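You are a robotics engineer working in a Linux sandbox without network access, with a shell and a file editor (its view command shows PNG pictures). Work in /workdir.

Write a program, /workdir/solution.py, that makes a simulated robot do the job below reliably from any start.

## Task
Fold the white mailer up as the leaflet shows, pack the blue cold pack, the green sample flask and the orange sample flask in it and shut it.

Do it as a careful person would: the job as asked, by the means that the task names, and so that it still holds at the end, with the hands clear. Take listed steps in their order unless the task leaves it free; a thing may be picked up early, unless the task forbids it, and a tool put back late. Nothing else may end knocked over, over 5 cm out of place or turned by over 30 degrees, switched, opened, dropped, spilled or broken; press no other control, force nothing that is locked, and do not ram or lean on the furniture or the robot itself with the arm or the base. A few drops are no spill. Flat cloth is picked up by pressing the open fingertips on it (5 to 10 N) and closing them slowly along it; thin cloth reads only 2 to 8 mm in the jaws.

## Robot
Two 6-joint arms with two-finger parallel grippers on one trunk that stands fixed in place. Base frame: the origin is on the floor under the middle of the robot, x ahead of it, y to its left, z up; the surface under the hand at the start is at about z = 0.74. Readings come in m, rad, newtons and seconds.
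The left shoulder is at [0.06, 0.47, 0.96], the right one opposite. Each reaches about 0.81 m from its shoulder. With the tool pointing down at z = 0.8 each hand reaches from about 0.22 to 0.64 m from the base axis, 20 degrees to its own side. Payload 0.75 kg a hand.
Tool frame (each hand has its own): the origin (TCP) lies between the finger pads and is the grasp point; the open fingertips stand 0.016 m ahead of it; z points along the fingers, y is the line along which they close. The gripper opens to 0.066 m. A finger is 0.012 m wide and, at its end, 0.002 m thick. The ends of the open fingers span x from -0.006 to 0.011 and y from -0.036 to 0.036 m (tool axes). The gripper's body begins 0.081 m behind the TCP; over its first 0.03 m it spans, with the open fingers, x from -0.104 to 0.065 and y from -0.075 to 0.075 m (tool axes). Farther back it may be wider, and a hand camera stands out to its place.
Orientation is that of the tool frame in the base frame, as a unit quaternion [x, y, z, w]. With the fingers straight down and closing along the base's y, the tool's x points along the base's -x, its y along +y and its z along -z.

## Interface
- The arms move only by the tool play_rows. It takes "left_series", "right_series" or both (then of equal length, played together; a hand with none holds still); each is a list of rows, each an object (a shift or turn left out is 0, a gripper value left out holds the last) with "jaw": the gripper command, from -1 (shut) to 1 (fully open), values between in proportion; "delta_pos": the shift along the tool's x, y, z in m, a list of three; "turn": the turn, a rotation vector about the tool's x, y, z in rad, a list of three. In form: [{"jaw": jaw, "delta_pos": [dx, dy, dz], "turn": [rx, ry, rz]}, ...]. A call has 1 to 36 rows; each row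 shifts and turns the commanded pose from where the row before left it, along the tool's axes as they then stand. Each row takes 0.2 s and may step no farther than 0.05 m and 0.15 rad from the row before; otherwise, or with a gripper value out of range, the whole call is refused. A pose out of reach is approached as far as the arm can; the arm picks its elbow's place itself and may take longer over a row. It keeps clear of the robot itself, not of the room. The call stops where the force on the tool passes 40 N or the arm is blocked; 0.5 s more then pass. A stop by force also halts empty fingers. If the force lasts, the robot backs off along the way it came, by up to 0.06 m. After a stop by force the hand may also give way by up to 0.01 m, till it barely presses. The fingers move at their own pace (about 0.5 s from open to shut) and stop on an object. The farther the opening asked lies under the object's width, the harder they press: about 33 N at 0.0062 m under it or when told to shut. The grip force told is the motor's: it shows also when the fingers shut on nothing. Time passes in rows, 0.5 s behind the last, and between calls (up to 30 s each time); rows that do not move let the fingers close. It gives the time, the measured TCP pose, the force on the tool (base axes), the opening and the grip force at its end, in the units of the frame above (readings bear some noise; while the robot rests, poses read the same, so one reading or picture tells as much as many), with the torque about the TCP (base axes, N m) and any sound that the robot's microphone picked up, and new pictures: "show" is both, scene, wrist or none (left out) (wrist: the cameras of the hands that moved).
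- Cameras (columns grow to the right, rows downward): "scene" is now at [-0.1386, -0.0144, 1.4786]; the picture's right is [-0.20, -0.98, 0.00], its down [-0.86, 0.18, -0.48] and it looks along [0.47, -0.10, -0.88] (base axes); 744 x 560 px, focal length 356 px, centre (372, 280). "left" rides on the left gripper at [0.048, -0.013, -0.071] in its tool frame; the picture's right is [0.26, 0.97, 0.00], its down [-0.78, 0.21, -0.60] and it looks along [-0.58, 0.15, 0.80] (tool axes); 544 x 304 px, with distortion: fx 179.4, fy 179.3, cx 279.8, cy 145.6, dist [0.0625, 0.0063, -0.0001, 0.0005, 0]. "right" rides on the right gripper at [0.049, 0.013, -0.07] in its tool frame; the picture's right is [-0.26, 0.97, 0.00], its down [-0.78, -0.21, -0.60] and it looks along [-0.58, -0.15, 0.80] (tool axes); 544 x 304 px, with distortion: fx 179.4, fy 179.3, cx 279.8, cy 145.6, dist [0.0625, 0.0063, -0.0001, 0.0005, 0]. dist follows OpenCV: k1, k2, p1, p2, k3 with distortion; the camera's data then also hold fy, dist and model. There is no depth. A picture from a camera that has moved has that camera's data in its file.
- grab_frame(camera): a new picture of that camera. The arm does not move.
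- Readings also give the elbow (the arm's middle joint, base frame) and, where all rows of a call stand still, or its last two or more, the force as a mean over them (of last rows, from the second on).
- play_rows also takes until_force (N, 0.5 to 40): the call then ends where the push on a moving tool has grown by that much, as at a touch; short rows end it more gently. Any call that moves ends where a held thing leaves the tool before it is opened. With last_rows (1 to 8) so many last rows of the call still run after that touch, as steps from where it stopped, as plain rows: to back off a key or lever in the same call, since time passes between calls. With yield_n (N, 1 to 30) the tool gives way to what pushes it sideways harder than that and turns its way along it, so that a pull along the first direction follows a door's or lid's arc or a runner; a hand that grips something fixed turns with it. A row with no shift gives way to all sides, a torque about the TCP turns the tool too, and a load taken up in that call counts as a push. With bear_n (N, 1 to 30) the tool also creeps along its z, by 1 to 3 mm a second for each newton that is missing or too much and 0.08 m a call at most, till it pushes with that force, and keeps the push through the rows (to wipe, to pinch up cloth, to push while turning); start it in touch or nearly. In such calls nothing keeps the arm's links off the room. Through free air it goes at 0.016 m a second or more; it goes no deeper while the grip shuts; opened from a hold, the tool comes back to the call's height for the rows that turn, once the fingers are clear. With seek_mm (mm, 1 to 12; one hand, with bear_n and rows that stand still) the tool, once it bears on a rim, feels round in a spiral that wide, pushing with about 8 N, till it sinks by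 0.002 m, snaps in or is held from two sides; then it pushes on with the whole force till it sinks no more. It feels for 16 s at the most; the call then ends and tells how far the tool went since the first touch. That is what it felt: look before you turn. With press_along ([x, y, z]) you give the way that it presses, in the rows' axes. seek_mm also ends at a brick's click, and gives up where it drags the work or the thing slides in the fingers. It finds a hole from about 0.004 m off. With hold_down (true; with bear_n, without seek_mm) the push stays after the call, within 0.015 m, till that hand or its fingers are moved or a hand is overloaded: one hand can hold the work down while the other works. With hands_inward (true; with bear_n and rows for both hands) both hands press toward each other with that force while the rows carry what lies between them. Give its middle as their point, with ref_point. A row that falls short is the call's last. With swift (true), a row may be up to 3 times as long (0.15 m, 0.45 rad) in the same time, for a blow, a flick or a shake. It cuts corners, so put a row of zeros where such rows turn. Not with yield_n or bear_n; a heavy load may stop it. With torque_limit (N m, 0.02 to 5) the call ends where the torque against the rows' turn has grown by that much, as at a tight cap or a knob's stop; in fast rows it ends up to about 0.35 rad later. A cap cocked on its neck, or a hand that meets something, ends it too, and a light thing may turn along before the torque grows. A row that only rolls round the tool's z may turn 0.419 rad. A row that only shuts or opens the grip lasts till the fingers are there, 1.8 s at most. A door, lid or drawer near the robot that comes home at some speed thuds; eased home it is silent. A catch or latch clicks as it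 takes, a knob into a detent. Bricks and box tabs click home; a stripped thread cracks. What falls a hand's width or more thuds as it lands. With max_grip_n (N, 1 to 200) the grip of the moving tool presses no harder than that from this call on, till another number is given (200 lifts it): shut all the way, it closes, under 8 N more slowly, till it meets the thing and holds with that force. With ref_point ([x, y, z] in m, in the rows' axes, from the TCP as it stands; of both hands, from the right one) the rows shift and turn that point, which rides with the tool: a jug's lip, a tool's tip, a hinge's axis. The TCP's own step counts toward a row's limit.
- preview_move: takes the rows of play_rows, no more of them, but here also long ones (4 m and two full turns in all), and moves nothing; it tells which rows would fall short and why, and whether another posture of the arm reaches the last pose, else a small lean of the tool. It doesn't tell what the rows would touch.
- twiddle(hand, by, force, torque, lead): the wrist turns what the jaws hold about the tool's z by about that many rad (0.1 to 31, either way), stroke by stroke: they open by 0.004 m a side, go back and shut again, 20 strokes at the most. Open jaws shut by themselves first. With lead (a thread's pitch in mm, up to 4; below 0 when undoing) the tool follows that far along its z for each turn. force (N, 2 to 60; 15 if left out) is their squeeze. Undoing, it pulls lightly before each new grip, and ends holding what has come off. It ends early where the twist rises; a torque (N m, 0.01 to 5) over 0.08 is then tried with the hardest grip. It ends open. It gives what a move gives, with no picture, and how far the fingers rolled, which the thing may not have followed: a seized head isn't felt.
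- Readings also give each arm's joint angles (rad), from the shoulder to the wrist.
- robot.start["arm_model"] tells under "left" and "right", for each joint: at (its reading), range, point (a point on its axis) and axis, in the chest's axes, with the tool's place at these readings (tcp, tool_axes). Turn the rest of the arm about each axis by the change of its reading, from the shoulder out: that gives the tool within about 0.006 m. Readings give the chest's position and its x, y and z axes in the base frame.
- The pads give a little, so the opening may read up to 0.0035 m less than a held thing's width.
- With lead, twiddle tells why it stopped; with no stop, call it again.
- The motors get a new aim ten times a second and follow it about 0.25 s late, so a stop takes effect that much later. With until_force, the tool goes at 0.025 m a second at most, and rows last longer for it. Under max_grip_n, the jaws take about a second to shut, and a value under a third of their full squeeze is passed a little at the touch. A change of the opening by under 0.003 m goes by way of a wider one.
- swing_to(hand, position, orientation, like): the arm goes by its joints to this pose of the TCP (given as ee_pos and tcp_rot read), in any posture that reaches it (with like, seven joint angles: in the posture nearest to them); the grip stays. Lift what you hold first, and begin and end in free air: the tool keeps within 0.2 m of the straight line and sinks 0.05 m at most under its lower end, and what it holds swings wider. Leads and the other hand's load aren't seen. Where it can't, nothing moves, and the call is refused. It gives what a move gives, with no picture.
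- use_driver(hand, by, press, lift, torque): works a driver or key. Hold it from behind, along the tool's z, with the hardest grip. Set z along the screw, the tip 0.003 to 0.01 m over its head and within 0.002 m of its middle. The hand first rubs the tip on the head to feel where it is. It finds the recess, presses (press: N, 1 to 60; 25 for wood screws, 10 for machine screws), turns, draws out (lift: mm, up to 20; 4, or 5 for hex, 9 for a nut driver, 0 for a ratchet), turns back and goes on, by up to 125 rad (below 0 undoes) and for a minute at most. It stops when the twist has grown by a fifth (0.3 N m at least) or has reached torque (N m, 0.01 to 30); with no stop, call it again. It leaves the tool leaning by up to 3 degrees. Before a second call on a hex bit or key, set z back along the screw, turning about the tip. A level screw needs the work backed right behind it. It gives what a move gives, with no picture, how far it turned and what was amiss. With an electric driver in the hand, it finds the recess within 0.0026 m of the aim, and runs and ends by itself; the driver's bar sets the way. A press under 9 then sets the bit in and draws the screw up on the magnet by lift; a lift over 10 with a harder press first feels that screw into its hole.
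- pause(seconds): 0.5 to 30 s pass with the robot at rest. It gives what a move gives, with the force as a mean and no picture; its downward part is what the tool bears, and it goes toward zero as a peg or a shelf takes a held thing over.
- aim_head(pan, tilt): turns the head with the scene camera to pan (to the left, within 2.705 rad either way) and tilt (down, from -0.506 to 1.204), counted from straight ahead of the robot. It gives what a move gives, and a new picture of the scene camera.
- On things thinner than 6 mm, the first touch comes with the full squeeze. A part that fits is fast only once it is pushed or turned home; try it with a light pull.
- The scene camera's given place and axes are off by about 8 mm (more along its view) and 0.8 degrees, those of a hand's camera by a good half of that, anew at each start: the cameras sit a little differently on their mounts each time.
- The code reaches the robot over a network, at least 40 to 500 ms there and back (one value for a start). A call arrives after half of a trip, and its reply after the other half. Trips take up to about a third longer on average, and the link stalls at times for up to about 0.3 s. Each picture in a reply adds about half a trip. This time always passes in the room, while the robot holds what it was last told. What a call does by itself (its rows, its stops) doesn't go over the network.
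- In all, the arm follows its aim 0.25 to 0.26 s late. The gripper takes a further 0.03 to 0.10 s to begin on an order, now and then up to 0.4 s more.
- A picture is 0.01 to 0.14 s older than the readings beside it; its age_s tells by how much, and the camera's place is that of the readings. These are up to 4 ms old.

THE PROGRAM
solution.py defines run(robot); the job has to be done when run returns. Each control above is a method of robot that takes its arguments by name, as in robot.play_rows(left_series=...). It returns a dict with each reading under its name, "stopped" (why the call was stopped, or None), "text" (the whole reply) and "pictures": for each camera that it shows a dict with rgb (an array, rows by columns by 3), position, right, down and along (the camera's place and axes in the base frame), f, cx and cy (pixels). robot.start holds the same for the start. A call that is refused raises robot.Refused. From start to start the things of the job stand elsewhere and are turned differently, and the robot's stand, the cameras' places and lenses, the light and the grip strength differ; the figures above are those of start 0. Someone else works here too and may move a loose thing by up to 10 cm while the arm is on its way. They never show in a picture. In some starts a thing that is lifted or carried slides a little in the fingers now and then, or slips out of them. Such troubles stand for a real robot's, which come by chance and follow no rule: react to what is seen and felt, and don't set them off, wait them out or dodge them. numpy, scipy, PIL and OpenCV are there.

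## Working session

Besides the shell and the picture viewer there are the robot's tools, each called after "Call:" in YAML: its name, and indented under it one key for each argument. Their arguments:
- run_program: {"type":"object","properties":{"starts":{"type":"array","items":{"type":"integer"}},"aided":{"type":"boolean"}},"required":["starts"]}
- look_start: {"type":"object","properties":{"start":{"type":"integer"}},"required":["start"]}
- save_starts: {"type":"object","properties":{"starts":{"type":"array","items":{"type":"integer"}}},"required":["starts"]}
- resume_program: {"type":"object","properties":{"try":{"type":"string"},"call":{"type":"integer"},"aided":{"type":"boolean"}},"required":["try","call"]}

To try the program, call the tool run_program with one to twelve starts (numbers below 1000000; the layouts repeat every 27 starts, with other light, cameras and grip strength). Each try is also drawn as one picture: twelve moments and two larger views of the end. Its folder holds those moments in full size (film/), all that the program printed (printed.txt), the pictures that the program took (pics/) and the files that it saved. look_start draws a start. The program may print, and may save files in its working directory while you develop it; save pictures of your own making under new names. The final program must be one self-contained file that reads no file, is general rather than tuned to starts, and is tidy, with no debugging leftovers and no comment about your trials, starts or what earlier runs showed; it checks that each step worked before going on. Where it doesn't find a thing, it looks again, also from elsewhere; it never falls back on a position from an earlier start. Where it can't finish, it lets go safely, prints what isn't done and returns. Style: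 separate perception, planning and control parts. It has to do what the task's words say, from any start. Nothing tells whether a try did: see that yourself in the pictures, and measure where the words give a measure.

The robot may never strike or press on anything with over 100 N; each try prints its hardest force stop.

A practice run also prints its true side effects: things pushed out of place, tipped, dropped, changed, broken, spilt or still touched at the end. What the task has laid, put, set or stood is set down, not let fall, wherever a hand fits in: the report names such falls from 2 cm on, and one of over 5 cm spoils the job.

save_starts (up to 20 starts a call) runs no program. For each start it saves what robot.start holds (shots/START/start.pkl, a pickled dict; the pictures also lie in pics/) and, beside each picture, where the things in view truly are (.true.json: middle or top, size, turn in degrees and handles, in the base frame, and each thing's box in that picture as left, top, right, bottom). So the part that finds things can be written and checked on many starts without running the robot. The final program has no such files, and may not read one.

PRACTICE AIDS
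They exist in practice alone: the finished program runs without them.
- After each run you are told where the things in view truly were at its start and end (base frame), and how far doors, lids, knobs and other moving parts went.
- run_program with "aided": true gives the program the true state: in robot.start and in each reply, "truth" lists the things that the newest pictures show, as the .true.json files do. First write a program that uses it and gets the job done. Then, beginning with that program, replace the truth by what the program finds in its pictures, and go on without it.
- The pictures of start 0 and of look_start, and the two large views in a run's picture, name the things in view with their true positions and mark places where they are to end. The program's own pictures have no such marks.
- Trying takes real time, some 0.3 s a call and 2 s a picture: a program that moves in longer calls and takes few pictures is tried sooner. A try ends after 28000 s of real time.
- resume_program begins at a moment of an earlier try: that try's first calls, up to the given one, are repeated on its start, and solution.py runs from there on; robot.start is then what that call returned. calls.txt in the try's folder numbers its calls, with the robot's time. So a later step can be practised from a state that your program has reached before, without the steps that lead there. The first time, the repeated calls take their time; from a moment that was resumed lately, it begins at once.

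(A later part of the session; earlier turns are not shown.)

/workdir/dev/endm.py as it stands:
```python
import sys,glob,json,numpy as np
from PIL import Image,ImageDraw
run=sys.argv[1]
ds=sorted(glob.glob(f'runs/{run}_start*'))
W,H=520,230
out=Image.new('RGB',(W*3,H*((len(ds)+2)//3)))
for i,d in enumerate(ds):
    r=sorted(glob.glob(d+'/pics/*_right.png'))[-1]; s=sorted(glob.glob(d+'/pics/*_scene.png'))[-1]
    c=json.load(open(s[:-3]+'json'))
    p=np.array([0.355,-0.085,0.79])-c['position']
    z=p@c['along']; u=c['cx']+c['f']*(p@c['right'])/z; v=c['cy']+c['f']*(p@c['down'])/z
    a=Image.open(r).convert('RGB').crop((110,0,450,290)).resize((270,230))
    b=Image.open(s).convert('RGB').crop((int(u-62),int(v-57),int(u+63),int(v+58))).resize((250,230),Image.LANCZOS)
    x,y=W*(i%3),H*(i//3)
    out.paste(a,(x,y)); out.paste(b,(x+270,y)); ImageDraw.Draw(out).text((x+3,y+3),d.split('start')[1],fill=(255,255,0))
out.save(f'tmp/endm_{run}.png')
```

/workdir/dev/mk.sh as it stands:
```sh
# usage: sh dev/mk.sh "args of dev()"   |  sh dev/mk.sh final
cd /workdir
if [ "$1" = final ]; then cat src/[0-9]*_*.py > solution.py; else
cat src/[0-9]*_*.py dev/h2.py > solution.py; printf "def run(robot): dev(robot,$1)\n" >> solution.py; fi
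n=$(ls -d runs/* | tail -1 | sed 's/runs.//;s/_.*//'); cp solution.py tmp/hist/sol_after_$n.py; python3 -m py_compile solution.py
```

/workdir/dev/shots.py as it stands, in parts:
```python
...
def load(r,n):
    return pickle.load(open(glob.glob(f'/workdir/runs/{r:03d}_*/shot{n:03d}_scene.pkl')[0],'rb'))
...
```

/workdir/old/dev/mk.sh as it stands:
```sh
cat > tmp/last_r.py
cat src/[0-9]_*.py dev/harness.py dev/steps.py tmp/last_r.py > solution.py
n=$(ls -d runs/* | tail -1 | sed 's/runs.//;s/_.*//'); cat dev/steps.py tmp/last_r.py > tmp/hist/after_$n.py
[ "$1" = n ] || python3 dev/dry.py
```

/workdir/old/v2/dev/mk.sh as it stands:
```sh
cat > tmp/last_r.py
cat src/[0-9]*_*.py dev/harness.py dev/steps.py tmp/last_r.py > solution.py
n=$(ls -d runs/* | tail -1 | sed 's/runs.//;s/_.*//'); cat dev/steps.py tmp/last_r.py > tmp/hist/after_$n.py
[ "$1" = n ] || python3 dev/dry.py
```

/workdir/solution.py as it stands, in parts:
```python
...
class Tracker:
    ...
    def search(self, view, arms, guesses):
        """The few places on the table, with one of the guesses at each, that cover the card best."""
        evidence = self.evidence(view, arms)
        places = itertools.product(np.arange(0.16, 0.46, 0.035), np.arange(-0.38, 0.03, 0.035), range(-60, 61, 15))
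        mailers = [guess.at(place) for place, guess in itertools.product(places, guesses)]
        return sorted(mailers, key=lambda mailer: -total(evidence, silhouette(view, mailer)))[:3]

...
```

```bash
cd /workdir && python3 dev/endm.py 128; for d in runs/128_start30*; do echo $d right: $(ls $d/pics/*_right.png | sed 's/.*pics.//;s/_.*//' | tail -n +7| tr '\n' ' ') '|' left: $(ls $d/pics/*_left.png | sed 's/.*pics.//;s/_.*//' | tail -n +7| tr '\n' ' '); done; ls runs/128_start3020/pics/*.png | sed 's/.*pics.//;s/.png//' | tr '\n' ' '; grep -n grab runs/128_start3020/calls.txt | cut -d: -f2 | awk '{printf "%s:%s ",$1,$2}'
```

```text
runs/128_start3012 right: 046 339 350 362 376 379 381 383 399 410 426 | left: 036 332 355
runs/128_start3013 right: 038 321 335 348 363 374 392 | left: 314 340
runs/128_start3014 right: 321 338 342 352 365 376 390 | left: 314
runs/128_start3015 right: 046 332 348 362 379 390 405 | left: 036 325 353
runs/128_start3016 right: 046 336 348 360 377 388 403 | left: 036 329 353
runs/128_start3017 right: 046 332 348 365 380 391 403 | left: 036 325 353
runs/128_start3018 right: 358 374 386 403 414 429 | left: 037 350 379
runs/128_start3019 right: 049 332 347 351 358 374 385 402 | left: 037 324
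runs/128_start3020 right: 048 373 388 401 417 428 442 | left: 037 365 393
runs/128_start3021 right: 323 339 342 349 363 366 382 386 394 407 418 434 | left: 037 315
runs/128_start3022 right: 047 326 341 345 361 372 386 | left: 036 318
runs/128_start3023 right: 048 059 341 356 368 384 395 409 | left: 037 334 361
000_left 000_right 000_scene 003_scene 004_scene 006_left 009_left 011_left 014_left 016_left 020_right 024_right 026_right 029_right 031_right 034_scene 035_scene 037_left 044_scene 045_scene 046_scene 048_right 055_scene 056_scene 060_scene 065_scene 069_scene 081_scene 082_scene 085_scene 092_scene 106_scene 117_scene 122_scene 132_scene 143_scene 150_scene 162_scene 167_scene 177_scene 180_scene 194_scene 214_scene 224_scene 226_scene 234_scene 236_scene 238_scene 246_scene 254_scene 279_scene 281_scene 289_scene 304_scene 305_scene 315_scene 323_scene 331_scene 351_scene 354_scene 356_scene 360_scene 362_scene 365_left 371_scene 373_right 378_scene 380_scene 388_right 389_scene 390_scene 393_left 399_scene 401_right 408_scene 410_scene 417_right 418_scene 420_scene 424_scene 426_scene 428_right 433_scene 436_scene 442_right 443_scene 445_scene 449_scene 458_scene 460_scene 465_scene 474_scene 477_scene 489_scene 506_scene 3:4.0 4:4.5 6:7.9 8:11.2 10:15.0 12:19.4 14:22.1 17:32.7 19:39.1 21:42.6 23:46.2 25:49.7 27:56.1 28:57.7 30:60.3 35:68.7 36:69.4 37:70.0 39:75.2 44:85.6 45:86.3 48:92.2 52:99.3 56:104.8 66:120.7 67:121.4 70:127.6 76:136.9 88:155.5 98:169.2 103:177.4 112:190.6 122:209.7 128:223.0 139:239.3 144:247.0 153:263.1 156:270.2 169:291.1 187:330.1 197:343.9 199:347.5 207:361.0 209:363.0 211:365.0 219:376.6 227:393.2 251:421.3 253:423.4 261:435.4 275:465.2 276:465.9 286:479.7 294:491.1 302:508.9 322:532.1 325:539.7 327:541.6 331:550.1 333:552.8 336:561.3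 342:572.2 344:579.7 349:585.8 351:589.9 359:607.0 360:607.4 361:608.1 364:617.6 370:629.1 372:634.8 379:643.4 381:651.7 388:667.7 389:668.1 391:671.0 395:679.3 397:682.0 399:687.5 404:693.7 407:703.9 413:718.0 414:718.4 416:724.6 420:732.2 429:747.0 431:749.5 436:757.3 445:771.9 448:780.8 460:802.3 477:836.0 
```

View /workdir/tmp/endm_128.png

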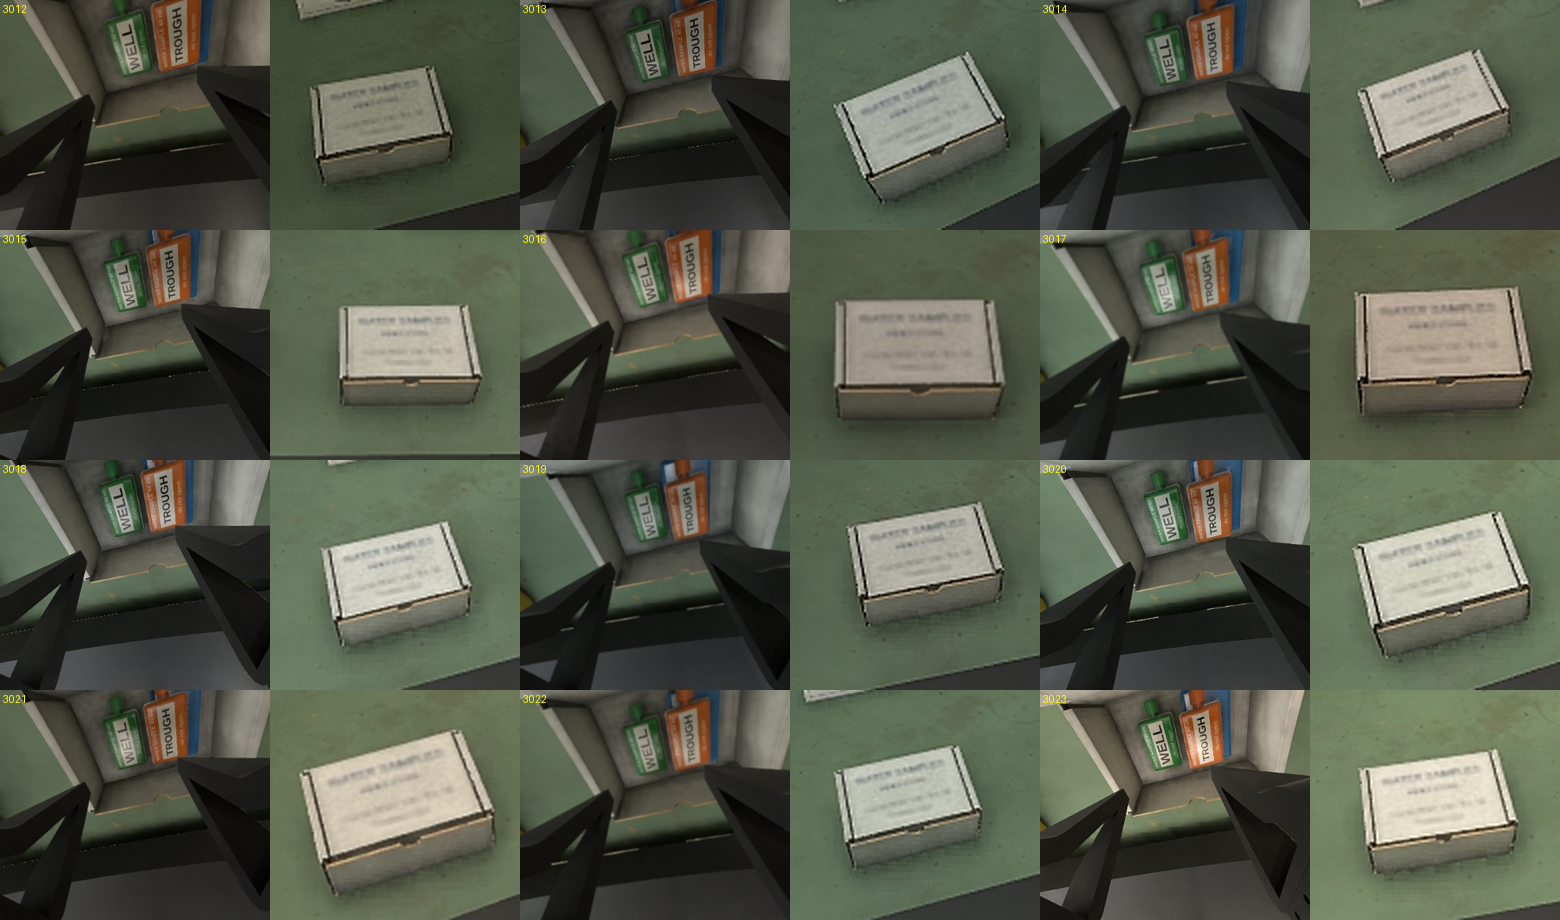

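```bash
cd /workdir && cat > dev/seq.py <<'E'
import sys,glob,json,numpy as np
from PIL import Image,ImageDraw
out=sys.argv[1]; tiles=[]
for spec in sys.argv[2:]:
    d,a,b=spec.split(':')
    for f in sorted(glob.glob(f'runs/{d}/pics/*.png')):
        n=int(f.split('/')[-1][:3])
        if not int(a)<=n<=int(b): continue
        im=Image.open(f).convert('RGB')
        if 'scene' in f:
            c=json.load(open(f[:-3]+'json')); p=np.array([0.37,-0.1,0.78])-c['position']
            z=p@c['along']; u=c['cx']+c['f']*(p@c['right'])/z; v=c['cy']+c['f']*(p@c['down'])/z
            im=im.crop((int(u-170),int(v-110),int(u+170),int(v+110)))
        im=im.resize((310,200),Image.LANCZOS); ImageDraw.Draw(im).text((3,3),d[-4:]+' '+f.split('/')[-1][:-4],fill=(255,255,0)); tiles.append(im)
o=Image.new('RGB',(310*5,200*((len(tiles)+4)//5)))
for i,t in enumerate(tiles): o.paste(t,(310*(i%5),200*(i//5)))
o.save(out)
E
python3 dev/seq.py tmp/s1.png 128_start3020:55:150; python3 dev/seq.py tmp/s2.png 127_start3006:346:368 128_start3012:362:386 128_start3021:339:394; sed -n 34,70p runs/128_start3020/calls.txt | tr '\n' ';'
```

```text
34 68.4 s play_rows;35 68.7 s grab_frame;36 69.4 s grab_frame;37 70.0 s grab_frame;38 74.8 s play_rows;39 75.2 s grab_frame;40 77.5 s play_rows;41 78.6 s play_rows;42 81.7 s play_rows;43 85.3 s play_rows;44 85.6 s grab_frame;45 86.3 s grab_frame;46 89.5 s play_rows;47 91.9 s play_rows;48 92.2 s grab_frame;49 94.6 s play_rows;50 96.7 s play_rows;51 99.1 s play_rows;52 99.3 s grab_frame;53 102.0 s play_rows;54 103.0 s play_rows;55 104.5 s play_rows;56 104.8 s grab_frame;57 106.7 s play_rows;58 107.9 s play_rows;59 109.1 s play_rows;60 110.6 s play_rows;61 112.0 s play_rows;62 113.6 s play_rows;63 115.9 s play_rows;64 117.5 s play_rows;65 120.4 s play_rows;66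 120.7 s grab_frame;67 121.4 s grab_frame;68 124.8 s play_rows;69 127.3 s play_rows;70 127.6 s grab_frame;
```

View /workdir/tmp/s1.png

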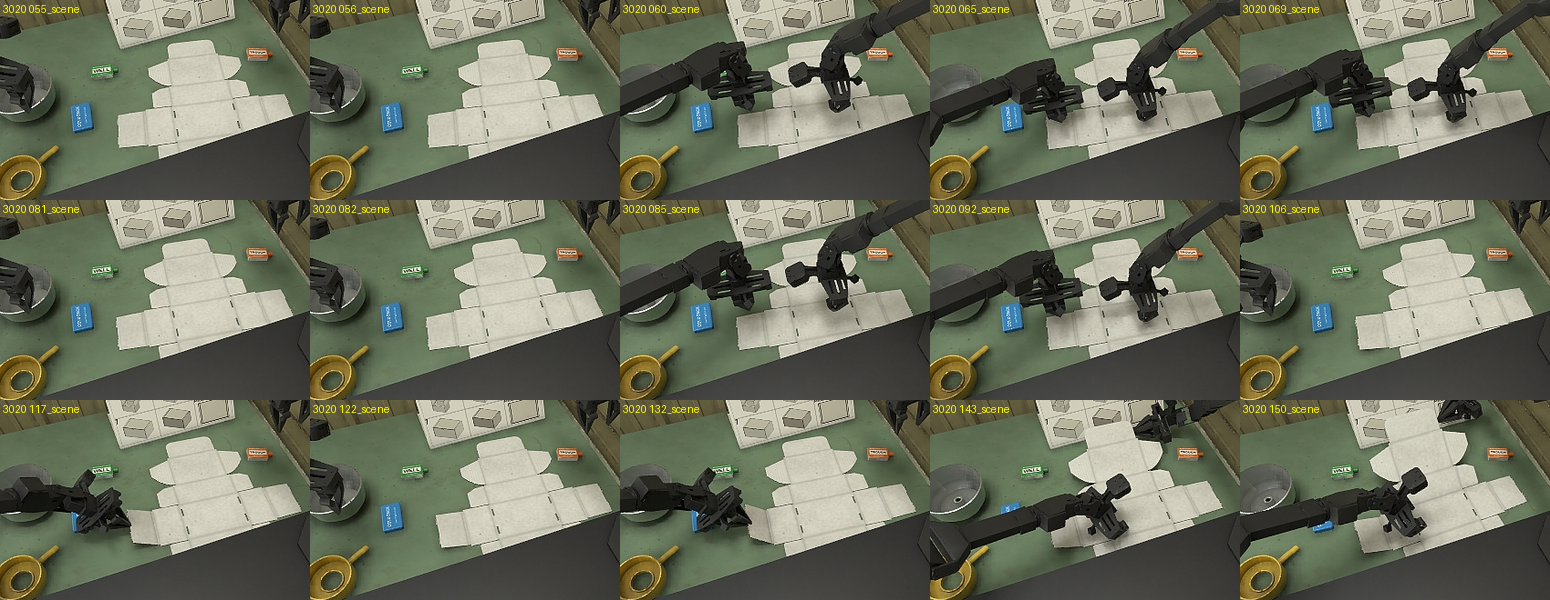

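View /workdir/tmp/s2.png

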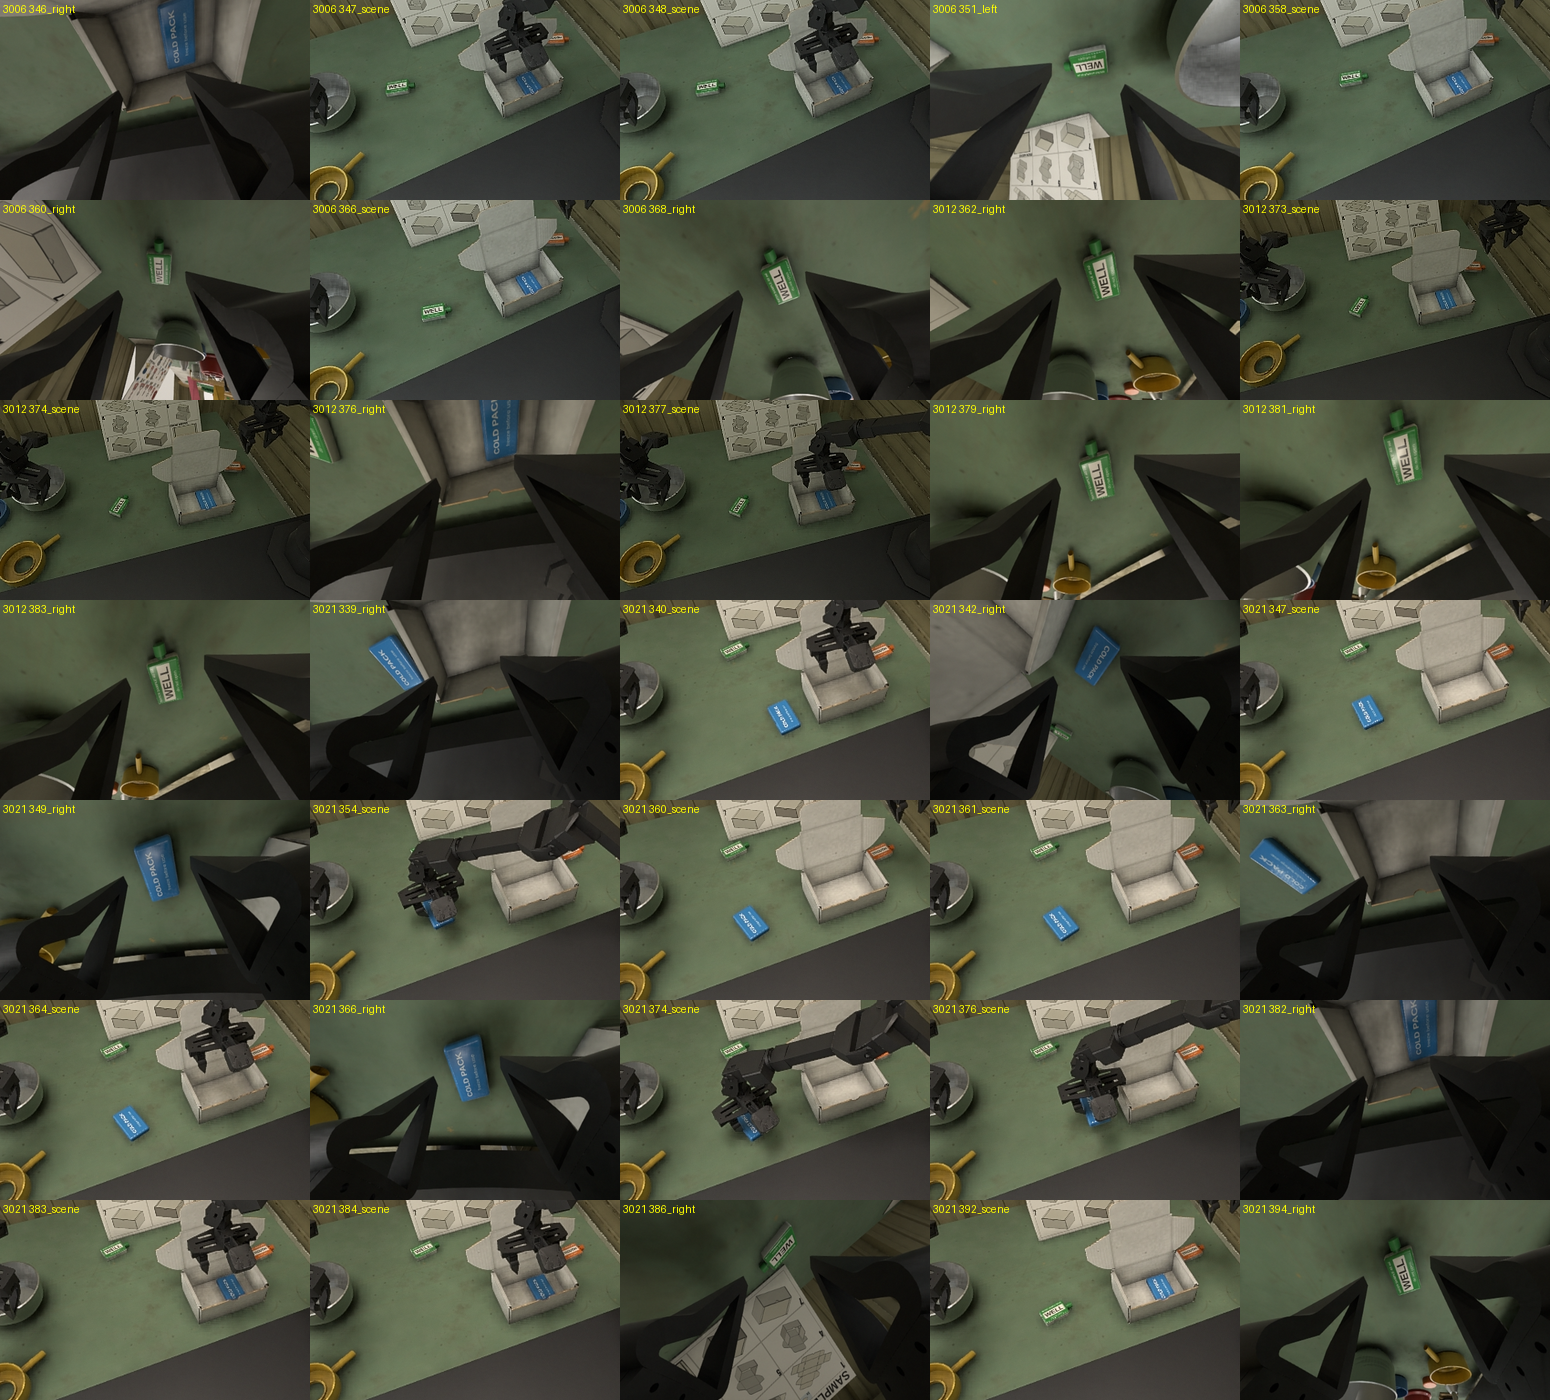

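```bash
cd /workdir && cat dev/h2.py; sh dev/mk.sh "stop=2"
```

```text
# ------------------------------------------------------------------ dev harness
import sys, os, pickle, time, glob, traceback
np.set_printoptions(precision=1, suppress=True, linewidth=220)
SHORT={'front wall':'F','back wall':'B','left front ear':'LFe','right front ear':'RFe','left back ear':'LBe','right back ear':'RBe','left outer wall':'Lo','left wall top':'Lt','left inner wall':'Li','right outer wall':'Ro','right wall top':'Rt','right inner wall':'Ri','lid':'lid','left lid wing':'Lw','right lid wing':'Rw','tuck flap':'flap'}
LONG={'F':'front','B':'back','LFe':'left front ear','RFe':'right front ear','LBe':'left back ear','RBe':'right back ear','Lo':'left outer','Lt':'left top','Li':'left inner','Ro':'right outer','Rt':'right top','Ri':'right inner','lid':'lid','Lw':'left wing','Rw':'right wing','flap':'flap'}
ABBR={v:k for k,v in LONG.items()}; ABBR['floor']='tip'
PIV={'left outer wall':(0,93),'right outer wall':(0,-93),'back wall':(59,0),'front wall':(-59,0)}
def tplace(r):
    T={t['name']:t for t in r.get('truth',[])}
    if 'white mailer' not in T: return None
    m=T['white mailer']; A=[(0,0)]; B=[m['centre'][:2]]
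    for k,v in PIV.items():
        if 'white mailer '+k in T: A.append(v); B.append(T['white mailer '+k]['pivot'][:2])
    A=np.array(A)*MM; B=np.array(B); a=A-A.mean(0); b=B-B.mean(0)
    yaw=np.degrees(np.arctan2((a[:,0]*b[:,1]-a[:,1]*b[:,0]).sum(),(a*b).sum())) if len(A)>2 else wrap(m['yaw']+90)
    return np.r_[B.mean(0)-turn(Z,yaw)[:2,:2]@A.mean(0),yaw]
def tang(r):
    T={t['name']:t for t in r.get('truth',[])}
    return {v:T['white mailer '+k]['now'] for k,v in SHORT.items() if 'white mailer '+k in T}
def pl(p): return '-' if p is None else f'({p[0]*1e3:.0f} {p[1]*1e3:.0f} {p[2]:.1f})'
class H: inject=(); job=None; n=0; last={}; t=0; out=None; gauge=None; watch=(); stage=''; t0=time.time(); px=None
def log(*a): print(*a,file=H.out,flush=True)
def gauged(p):
    if p is None or H.gauge is None: return p
    T=H.gauge@on_table(p); return np.r_[T[:2,3],bearing(T[:,0])]
def where(depth=2):
    fs=[f for f in traceback.extract_stack()[:-1] if f.name in JOBFN]
    return '>'.join(f.name for f in fs[-depth:])
def tstr(r):
    p=tplace(r); T={t['name']:t for t in r.get('truth',[])}
    return pl(gauged(p))+(f" tilt {T['white mailer']['tilt']}" if p is not None and T['white mailer']['tilt']>1 else '')+''.join(f' {k}={v:.0f}' for k,v in tang(r).items() if abs(v)>=1.5)
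class Proxy:
    def __init__(s,robot): s._r=robot; s.start=robot.start; s.Refused=robot.Refused
    def __getattr__(s,name):
        f=getattr(s._r,name)
        def call(**k):
            job=H.job; w=where(); watch=name=='play_rows' and any(x in where(9).split('>') for x in H.watch)
            r=f(**k,**({'show':'scene'} if watch else {})); H.n+=1; H.last=r; H.t=r.get('time_s',H.t)
            if name=='play_rows' and job:
                o=f"  #{H.n} {w}"; P=gauged(tplace(r)) if watch else None
                if P is None and job.mailer: P=job.place
                inb=(lambda p:(carry(inverse(on_table(P)),p)*1e3).round().astype(int)) if P is not None else (lambda p:((p-TABLE*Z)*1e3).round().astype(int))
                for h,a in job.arms.items():
                    if h+'_series' in k:
                        a.take(r); o+=f" {h[0].upper()}{len(k[h+'_series'])} {inb(a.tip)} e{inb(a.tip)-inb(carry(a.goal,TIP))} F{a.force.round().astype(int)} w{a.width:.1f}"
                    elif np.linalg.norm(r[h+'_ft_force'])>22 and watch: o+=f" ({h[0]}F{np.round(r[h+'_ft_force']).astype(int)})"
                extra=[l[:150] for l in r['text'].split('\n') if any(x in l for x in ('heard','out of reach'))]
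                if r.get('stopped'): extra.append(r['stopped'][:110])
                log(re.sub(' +',' ',o).replace('[ ','['),tstr(r) if watch else '',*(['!!']+extra if extra else []))
            if r.get('pictures') and job:
                for c,p in r['pictures'].items():
                    pose=job.rig.scene_pose if c=='scene' else job.arms[c].pose@job.rig.mounts[c]
                    pickle.dump(dict(n=H.n,cam=c,pic=p,pose=pose,truth=r.get('truth'),arms={h:(a.pose,a.width*MM,a.q) for h,a in job.arms.items()},gauge=H.gauge,
                        mailer=job.mailer and (job.place,job.mailer.folds)),open(f'shot{H.n:03d}_{c}.pkl','wb'))
            if name=='play_rows':
                for inj in H.inject:
                    if inj[0] in where(9).split('>') and (len(inj)<3 or inj[2] in where(9)):
                        inj[1]-=1
                        if inj[1]==0:
                            for a in job.arms.values(): a.take(r)
                            job.right.holds=job.right.holds and (job.right.holds if len(inj)<4 else 'x'); log(f'T #{H.n} INJECTED',where(4)); raise Trouble('injected')
            return r
        return call
JOBFN={k for c in (Bench,Job) for k in vars(c)}-{'run','attempt','__init__'}
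class Pk(pickle.Pickler):
    def persistent_id(s,o):
        if isinstance(o,Proxy): return 'robot'
        if isinstance(o,Item): return 'item:'+o.name
        if isinstance(o,type) and globals().get(o.__name__) is o and o.__module__==Job.__module__: return 'cls:'+o.__name__
class Up(pickle.Unpickler):
    def persistent_load(s,i):
        return H.px if i=='robot' else globals()[i[4:]] if i[:4]=='cls:' else next(x for x in ITEMS if x.name==i[5:])
def checkpoint(job,index):
    r=job.rig.robot.pause(seconds=.5)
    with open(f'ck{H.n:03d}.pkl','wb') as f: Pk(f).dump(dict(job=job,index=index,n=H.n,gauge=H.gauge))
    pickle.dump(np.r_[r['left_ee_pos'],r['right_ee_pos'],r['time_s']*1e-4],open(f'key{H.n:03d}.pkl','wb'))
def _wrap(cls,name):
    def deco(g):
        f=getattr(cls,name); setattr(cls,name,lambda s,*a,**k: g(f,s,*a,**k))
    return deco
@_wrap(Tracker,'locate')
def _(f,s,*a):
    r=f(s,*a); H.misfits=getattr(H,'misfits',[])+[round(r[1],3)]; return r
@_wrap(Bench,'look')
def _(f,job,doubts=(),*a,**k):
    H.misfits=[]
    try: f(job,doubts,*a,**k)
    finally:
        p=gauged(tplace(H.last)); A=tang(H.last)
        log(f'L #{H.n} t{H.t:.0f} {where(3).replace(">look","")}',pl(job.place),'err',pl(None if p is None else job.place-p),*[f"{ABBR[c]}={job.mailer.folds[c]:.0f}/{A.get(ABBR[c],np.nan):.0f}" for c in dict(doubts)],'mis',*H.misfits,'|',
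            *[f'{k}={v:.0f}' for k,v in A.items() if LONG[k] not in dict(doubts) and abs(v-job.mailer.folds[LONG[k]])>4])
_spot=spot_item
def spot_item(view,palette,item,*a):
    r=_spot(view,palette,item,*a); t=[t for t in H.last.get('truth',[]) if t['name'] in item.name]; p=gauged([*t[0]['centre'][:2],t[0]['yaw']]) if t else None
    log(f'I #{H.n}',item.name.split()[1],list(H.last.get('pictures',[])),pl(r),'true',pl(p),t[0]['tilt'] if t else ''); return r
_require=require
def require(c,complaint):
    if not c: log(f'T #{H.n} TROUBLE {where(4)}: {complaint}')
    _require(c,complaint)
@_wrap(Space,'route')
def _(f,s,pose):
    t=time.time(); r=f(s,pose); qs=[s.arm.goal_q]+r; ends=[(at[:3,3],s._rooms(at)) for at in (s.arm.goal,pose)]; lack=max(s._lack(a,b,ends) for a,b in zip(qs,qs[1:]))
    if lack>.004 or len(r)>1: log(('R ' if lack>.01 else '  ')+f'route {where()} {s.arm.hand} legs {len(r)} lack {lack*1e3:.0f} ends {[round(e[1][0]*1e3) for e in ends]} {time.time()-t:.1f}s')
    return r
def layout(s):
    p=tplace(s)
    if p is None: return None
    return min((np.linalg.norm(p[:2]-q[:2]),n) for n,q in pickle.load(open('/workdir/dev/layouts.pkl','rb')).items())[1]
def dev(robot,stop=None,watch=(),tries=5,n=None,inject={}):
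    H.out=open('log.txt','w'); H.px=Proxy(robot); H.watch=watch; first=0; s=robot.start
    if s['time_s']>5:
        key=np.r_[s['left_ee_pos'],s['right_ee_pos'],s['time_s']*1e-4]
        d,f=min((np.linalg.norm(pickle.load(open(f,'rb'))-key),f) for f in glob.glob('/workdir/runs/*/key*.pkl'))
        ck=Up(open(f.replace('key','ck'),'rb')).load(); job,first,H.n,H.gauge=ck['job'],ck['index'],ck['n'],ck['gauge']; log('S resumed',f,round(d,4)); job.__dict__.setdefault('last_seen',job.mailer)
        for a in job.arms.values(): a.take(s)
    else: job=Job(H.px)
    H.inject=[list(i) for i in inject.get(layout(s) if s['time_s']<5 else None,inject.get('all',()))]
    H.job=job; steps=job.steps(); stop=first+n if n else stop
    for i,(name,step) in list(enumerate(steps))[first:stop]:
        if i>first: checkpoint(job,i)
        log(f'S ck#{H.n} t{H.t:.0f} real {time.time()-H.t0:.0f} step {i}: {name}')
        count=[0]
        def once():
            count[0]+=1
            if count[0]>tries: raise StopIteration
            try: return step()
            except (ArithmeticError,ValueError,cv2.error): log('T NUMERIC',traceback.format_exc()); raise
        try: c=job.attempt(once)
        except StopIteration: c='gave up'
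        except Exception: log('T CRASH',traceback.format_exc()); return
        if i==0 and not c and tplace(H.last) is not None: H.gauge=on_table(job.place)@inverse(on_table(tplace(H.last))); log('S blank',pl(job.place),'true',pl(tplace(H.last)))
        if c: log('T FAILED',name,c); print('FAILED',name,c); return
    if stop: checkpoint(job,stop)
    job.rig.view('scene'); log(f'S END ck#{H.n-1} t{H.t:.0f} real {time.time()-H.t0:.0f}',tstr(H.last))
```

```bash
cd /workdir && sh dev/mk.sh "stop=3"
```

```text
(no output)
```

Call:
run_program:
  starts: [3020]
  aided: true

```text
start 3020: the program ran to its end; ended at 132 s after 76 calls; force stops 0; side effects: sample box left inner is still touched; picture: runs/129_start3020/film.png
truly, at the start (base frame, m): white mailer middle [0.294, -0.217, 0.741], turned -101.0 degrees; blue cold pack middle [0.387, 0.08, 0.748], turned -4.0 degrees; white mailer inside top [0.298, -0.218, 0.743], turned -101.0 degrees; green sample flask middle [0.564, 0.018, 0.749], turned -99.0 degrees; orange sample flask middle [0.559, -0.441, 0.749], turned -111.0 degrees; white mailer left wall top middle [0.327, -0.048, 0.741], turned to 0.0 degrees (shut 90.0, open 0.0); white mailer left inner wall middle [0.335, -0.009, 0.741], turned to 0.0 degrees (shut 90.0, open 0.0); white mailer left outer wall middle [0.319, -0.089, 0.741], turned to -0.0 degrees (shut 90.0, open 0.0); white mailer left front ear middle [0.223, -0.085, 0.741], turned to -0.0 degrees (shut 90.0, open 0.0); white mailer left back ear middle [0.41, -0.121, 0.741], turned to 0.0 degrees (shut 90.0, open 0.0); white mailer right back ear middle [0.366, -0.35, 0.741], turned to 0.0 degrees (shut 90.0, open 0.0); white mailer right inner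 wall middle [0.254, -0.425, 0.741], turned to 0.0 degrees (shut 90.0, open 0.0); white mailer right wall top middle [0.262, -0.386, 0.741], turned to 0.0 degrees (shut 90.0, open 0.0); white mailer right lid wing middle [0.461, -0.362, 0.741], turned to 0.0 degrees (shut 90.0, open 0.0); white mailer front wall middle [0.2, -0.199, 0.741], turned to -0.0 degrees (shut 90.0, open 0.0); white mailer right outer wall middle [0.27, -0.346, 0.741], turned to -0.0 degrees (shut 90.0, open 0.0)
truly, at the end (base frame, m): white mailer middle [0.301, -0.213, 0.742], turned -97.0 degrees; blue cold pack middle [0.416, 0.114, 0.748], turned -4.0 degrees; white mailer inside top [0.305, -0.213, 0.743], turned -97.0 degrees; green sample flask middle [0.564, 0.018, 0.749], turned -99.0 degrees; orange sample flask middle [0.466, -0.469, 0.749], turned -111.0 degrees; white mailer left inner wall middle [0.324, -0.011, 0.774], turned to 26.7 degrees (shut 90.0, open 0.0); white mailer left wall top middle [0.32, -0.042, 0.749], turned to 9.5 degrees (shut 90.0, open 0.0); white mailer left outer wall middle [0.316, -0.083, 0.745], turned to 4.8 degrees (shut 90.0, open 0.0); white mailer back wall middle [0.397, -0.224, 0.742], turned to -0.0 degrees (shut 90.0, open 0.0); white mailer left back ear middle [0.409, -0.108, 0.742], turned to 0.2 degrees (shut 90.0, open 0.0); white mailer left front ear middle [0.22, -0.086, 0.742], turned to 0.2 degrees (shut 90.0, open 0.0); white mailer front wall middle [0.205, -0.202, 0.742], turned to 0.2 degrees (shut 90.0, open 0.0); white mailer right outer wall middle [0.286, -0.343, 0.742], turned to 0.0 degrees (shut 90.0, open 0.0); white mailer right back ear middle [0.382, -0.339, 0.742], turned to 0.0 degrees (shut 90.0, open 0.0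); white mailer right front ear middle [0.193, -0.317, 0.742], turned to 0.0 degrees (shut 90.0, open 0.0); white mailer right wall top middle [0.281, -0.383, 0.742], turned to 0.0 degrees (shut 90.0, open 0.0)
truly, parts that move: white mailer left wall top turns from 90 (shut) to 0 (open) degrees: 0 at the start, -0.2 to 15.8 on the way, 9.5 at the end; white mailer left inner wall turns from 90 (shut) to 0 (open) degrees: 0 at the start, -0.2 to 34.6 on the way, 26.7 at the end; white mailer left outer wall turns from 90 (shut) to 0 (open) degrees: -0 at the start, -0 to 7.8 on the way, 4.8 at the end; white mailer left front ear turns from 90 (shut) to 0 (open) degrees: -0 at the start, -0 to 0.2 on the way, 0.2 at the end; white mailer left back ear turns from 90 (shut) to 0 (open) degrees: 0 at the start, 0 to 0.2 on the way, 0.2 at the end; white mailer right back ear turns from 90 (shut) to 0 (open) degrees: 0 at the start, 0 to 0 on the way, 0 at the end; white mailer right inner wall turns from 90 (shut) to 0 (open) degrees: 0 at the start, 0 to 0 on the way, -0 at the end; white mailer right wall top turns from 90 (shut) to 0 (open) degrees: 0 at the start, 0 to 0 on the way, 0 at the end
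```

```bash
cd /workdir && sed -n '/step 2/,$p' runs/129_start3020/log.txt | cut -c1-230
```

```text
S ck#46 t88 real 48 step 2: take hold of the blank
L #47 t88 take_handle>bring_blank>draw_along (294 -215 -10.8) err (-0 -0 0.1) mis 0.0 |
 #48 draw_along>travel R10 [17 -23 57] e[2 -3 -3] F[1 0 4] w66.1 
 #49 draw_along>travel L8 [27 204 59] e[-3 -1 -1] F[-7 14 1] w0.0 
L #50 t94 take_handle>bring_blank>draw_along (294 -215 -10.8) err (-1 -0 0.4) mis 0.0 |
 #51 draw_along>press_on R6 [16 -22 2] e[1 -2 -1] F[2 1 13] w66.0 
 #52 draw_along>press_on L6 [31 205 2] e[1 0 -1] F[-6 6 10] w0.0 
 #53 bring_blank>draw_along L8 [26 212 2] e[5 1 -1] F[8 -11 2] w0.0 R8 [24 -18 2] e[-1 -3 -1] F[-8 -4 14] w65.3 
L #54 t102 take_handle>bring_blank>draw_along (301 -213 -8.1) err (-1 -0 0.5) mis 0.0 |
 #55 bring_blank>press_on R7 [16 -22 2] e[1 -2 -1] F[-2 -4 15] w65.8 
 #56 take_handle>bring_blank L3 [26 205 38] e[1 -1 -5] F[1 0 -6] w0.0 
L #57 t106 take_handle>bring_blank (301 -212 -7.9) err (-1 -0 0.7) mis 0.0 |
 #58 bend_left_end>travel L3 [2 224 43] e[2 1 -3] F[9 -12 -4] w66.2 
 #59 bend_left_end>feel_table L2 [1 222 14] e[1 -1 2] F[0 0 3] w66.2 
 #60 bend_left_end>feel_table L2 [0 222 5] e[0 -1 -1] F[2 0 8] w66.2 
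 #61 take_handle>bend_left_end L3 [-1 215 6] e[-1 -1 1] F[-5 26 13] w66.3 R3 [15 -20 2] e[0 0 -1] F[-2 -11 18] w65.8 
 #62 take_handle>bend_left_end L3 [-4 214 11] e[-4 0 -10] F[4 11 -6] w66.3 
 #63 take_handle>bend_left_end L3 [-4 206 39] e[-4 3 -6] F[-3 21 1] w66.3 
 #64 take_handle>bend_left_end L3 [-11 174 64] e[-11 -16 3] F[-6 14 2] w66.2 
 #65 take_handle>bend_left_end L2 [2 200 68] e[2 0 -4] F[6 -10 -4] w66.2 R2 [14 -17 2] e[-1 3 -1] F[-4 -2 13] w65.9 
L #66 t118 take_handle>bend_left_end (300 -214 -6.4) err (-1 -1 0.4) Li=14/13 mis 0.0 |
 #67 take_handle>feel_table L3 [0 226 19] e[0 -2 -2] F[7 -9 -5] w66.2 
 #68 take_handle>feel_table L1 [-1 227 21] e[-1 -1 0] F[6 -8 -6] w66.2 
 #69 take_handle>feel_table L2 [0 231 16] e[0 3 1] F[-1 -1 8] w65.6 
 #70 take_handle L2 [-1 218 16] e[-1 1 0] F[-4 10 6] w65.8 
 #71 take_handle L2 [-4 212 31] e[-4 -4 0] F[6 -9 -6] w65.8 
 #72 take_handle L2 [-1 207 39] e[-1 -3 3] F[3 -1 2] w65.8 
 #73 take_handle>pinch L4 [-2 208 38] e[-2 -2 2] F[-2 -1 1] w2.0 
 #74 take_handle>let_go R5 [14 -18 81] e[-1 1 -2] F[-1 1 -4] w66.2 
S END ck#75 t131 real 86 (301 -211 -6.8) Lo=5 Lt=10 Li=27
```

```bash
cd /workdir && cp tmp/final_v2.py solution.py && python3 - <<'E'
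import glob,re,numpy as np
rows=[]
for f in sorted(glob.glob('runs/1[12][0-9]_start*/log.txt')):
    L=[l for l in open(f) if re.match(r' #\d+ take_handle>bend_left_end L',l)]
    if len(L)<4: continue
    F=[np.linalg.norm([int(x) for x in re.search(r'F\[([^\]]*)\]',l)[1].split()]) for l in L[:4]]
    rows.append((F,f,any('!!' in l and 'force' in l for l in L),len(L)))
A=np.array([r[0] for r in rows]); print(len(A))
for p in (5,50,90,99,100): print(p,np.percentile(A,p,0).round(1))
print('stops',[r[1] for r in rows if r[2]]); print('repeated',[r[1] for r in rows if r[3]>6])
E
sed -n 70,104p runs/128_start3020/calls.txt | tr '\n' ';'
```

```text
117
5 [21.3 10.8 16.3 14.8]
50 [27.2 14.6 20.1 18.6]
90 [31.  16.3 22.4 24.2]
99 [32.9 17.6 27.8 32. ]
100 [34.9 19.1 28.2 36.6]
stops ['runs/110_start34/log.txt', 'runs/110_start36/log.txt', 'runs/110_start39/log.txt', 'runs/112_start34/log.txt', 'runs/116_start64/log.txt', 'runs/116_start72/log.txt']
repeated ['runs/110_start34/log.txt', 'runs/110_start39/log.txt', 'runs/112_start34/log.txt', 'runs/113_start34/log.txt', 'runs/116_start64/log.txt', 'runs/116_start72/log.txt', 'runs/122_start2014/log.txt']
70 127.6 s grab_frame;71 130.0 s play_rows;72 132.0 s play_rows;73 134.2 s play_rows;74 135.2 s play_rows;75 136.6 s play_rows;76 136.9 s grab_frame;77 138.5 s play_rows;78 139.7 s play_rows;79 140.9 s play_rows;80 142.3 s play_rows;81 144.0 s play_rows;82 145.4 s play_rows;83 146.7 s play_rows;84 148.3 s play_rows;85 150.5 s play_rows;86 152.1 s play_rows;87 155.2 s play_rows;88 155.5 s grab_frame;89 158.2 s play_rows;90 159.4 s play_rows;91 160.6 s play_rows;92 161.6 s play_rows;93 162.8 s play_rows;94 164.0 s play_rows;95 165.2 s play_rows;96 167.2 s play_rows;97 168.8 s play_rows;98 169.2 s grab_frame;99 171.4 s play_rows;100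 172.9 s play_rows;101 174.7 s play_rows;102 177.2 s play_rows;103 177.4 s grab_frame;104 180.3 s play_rows;
```

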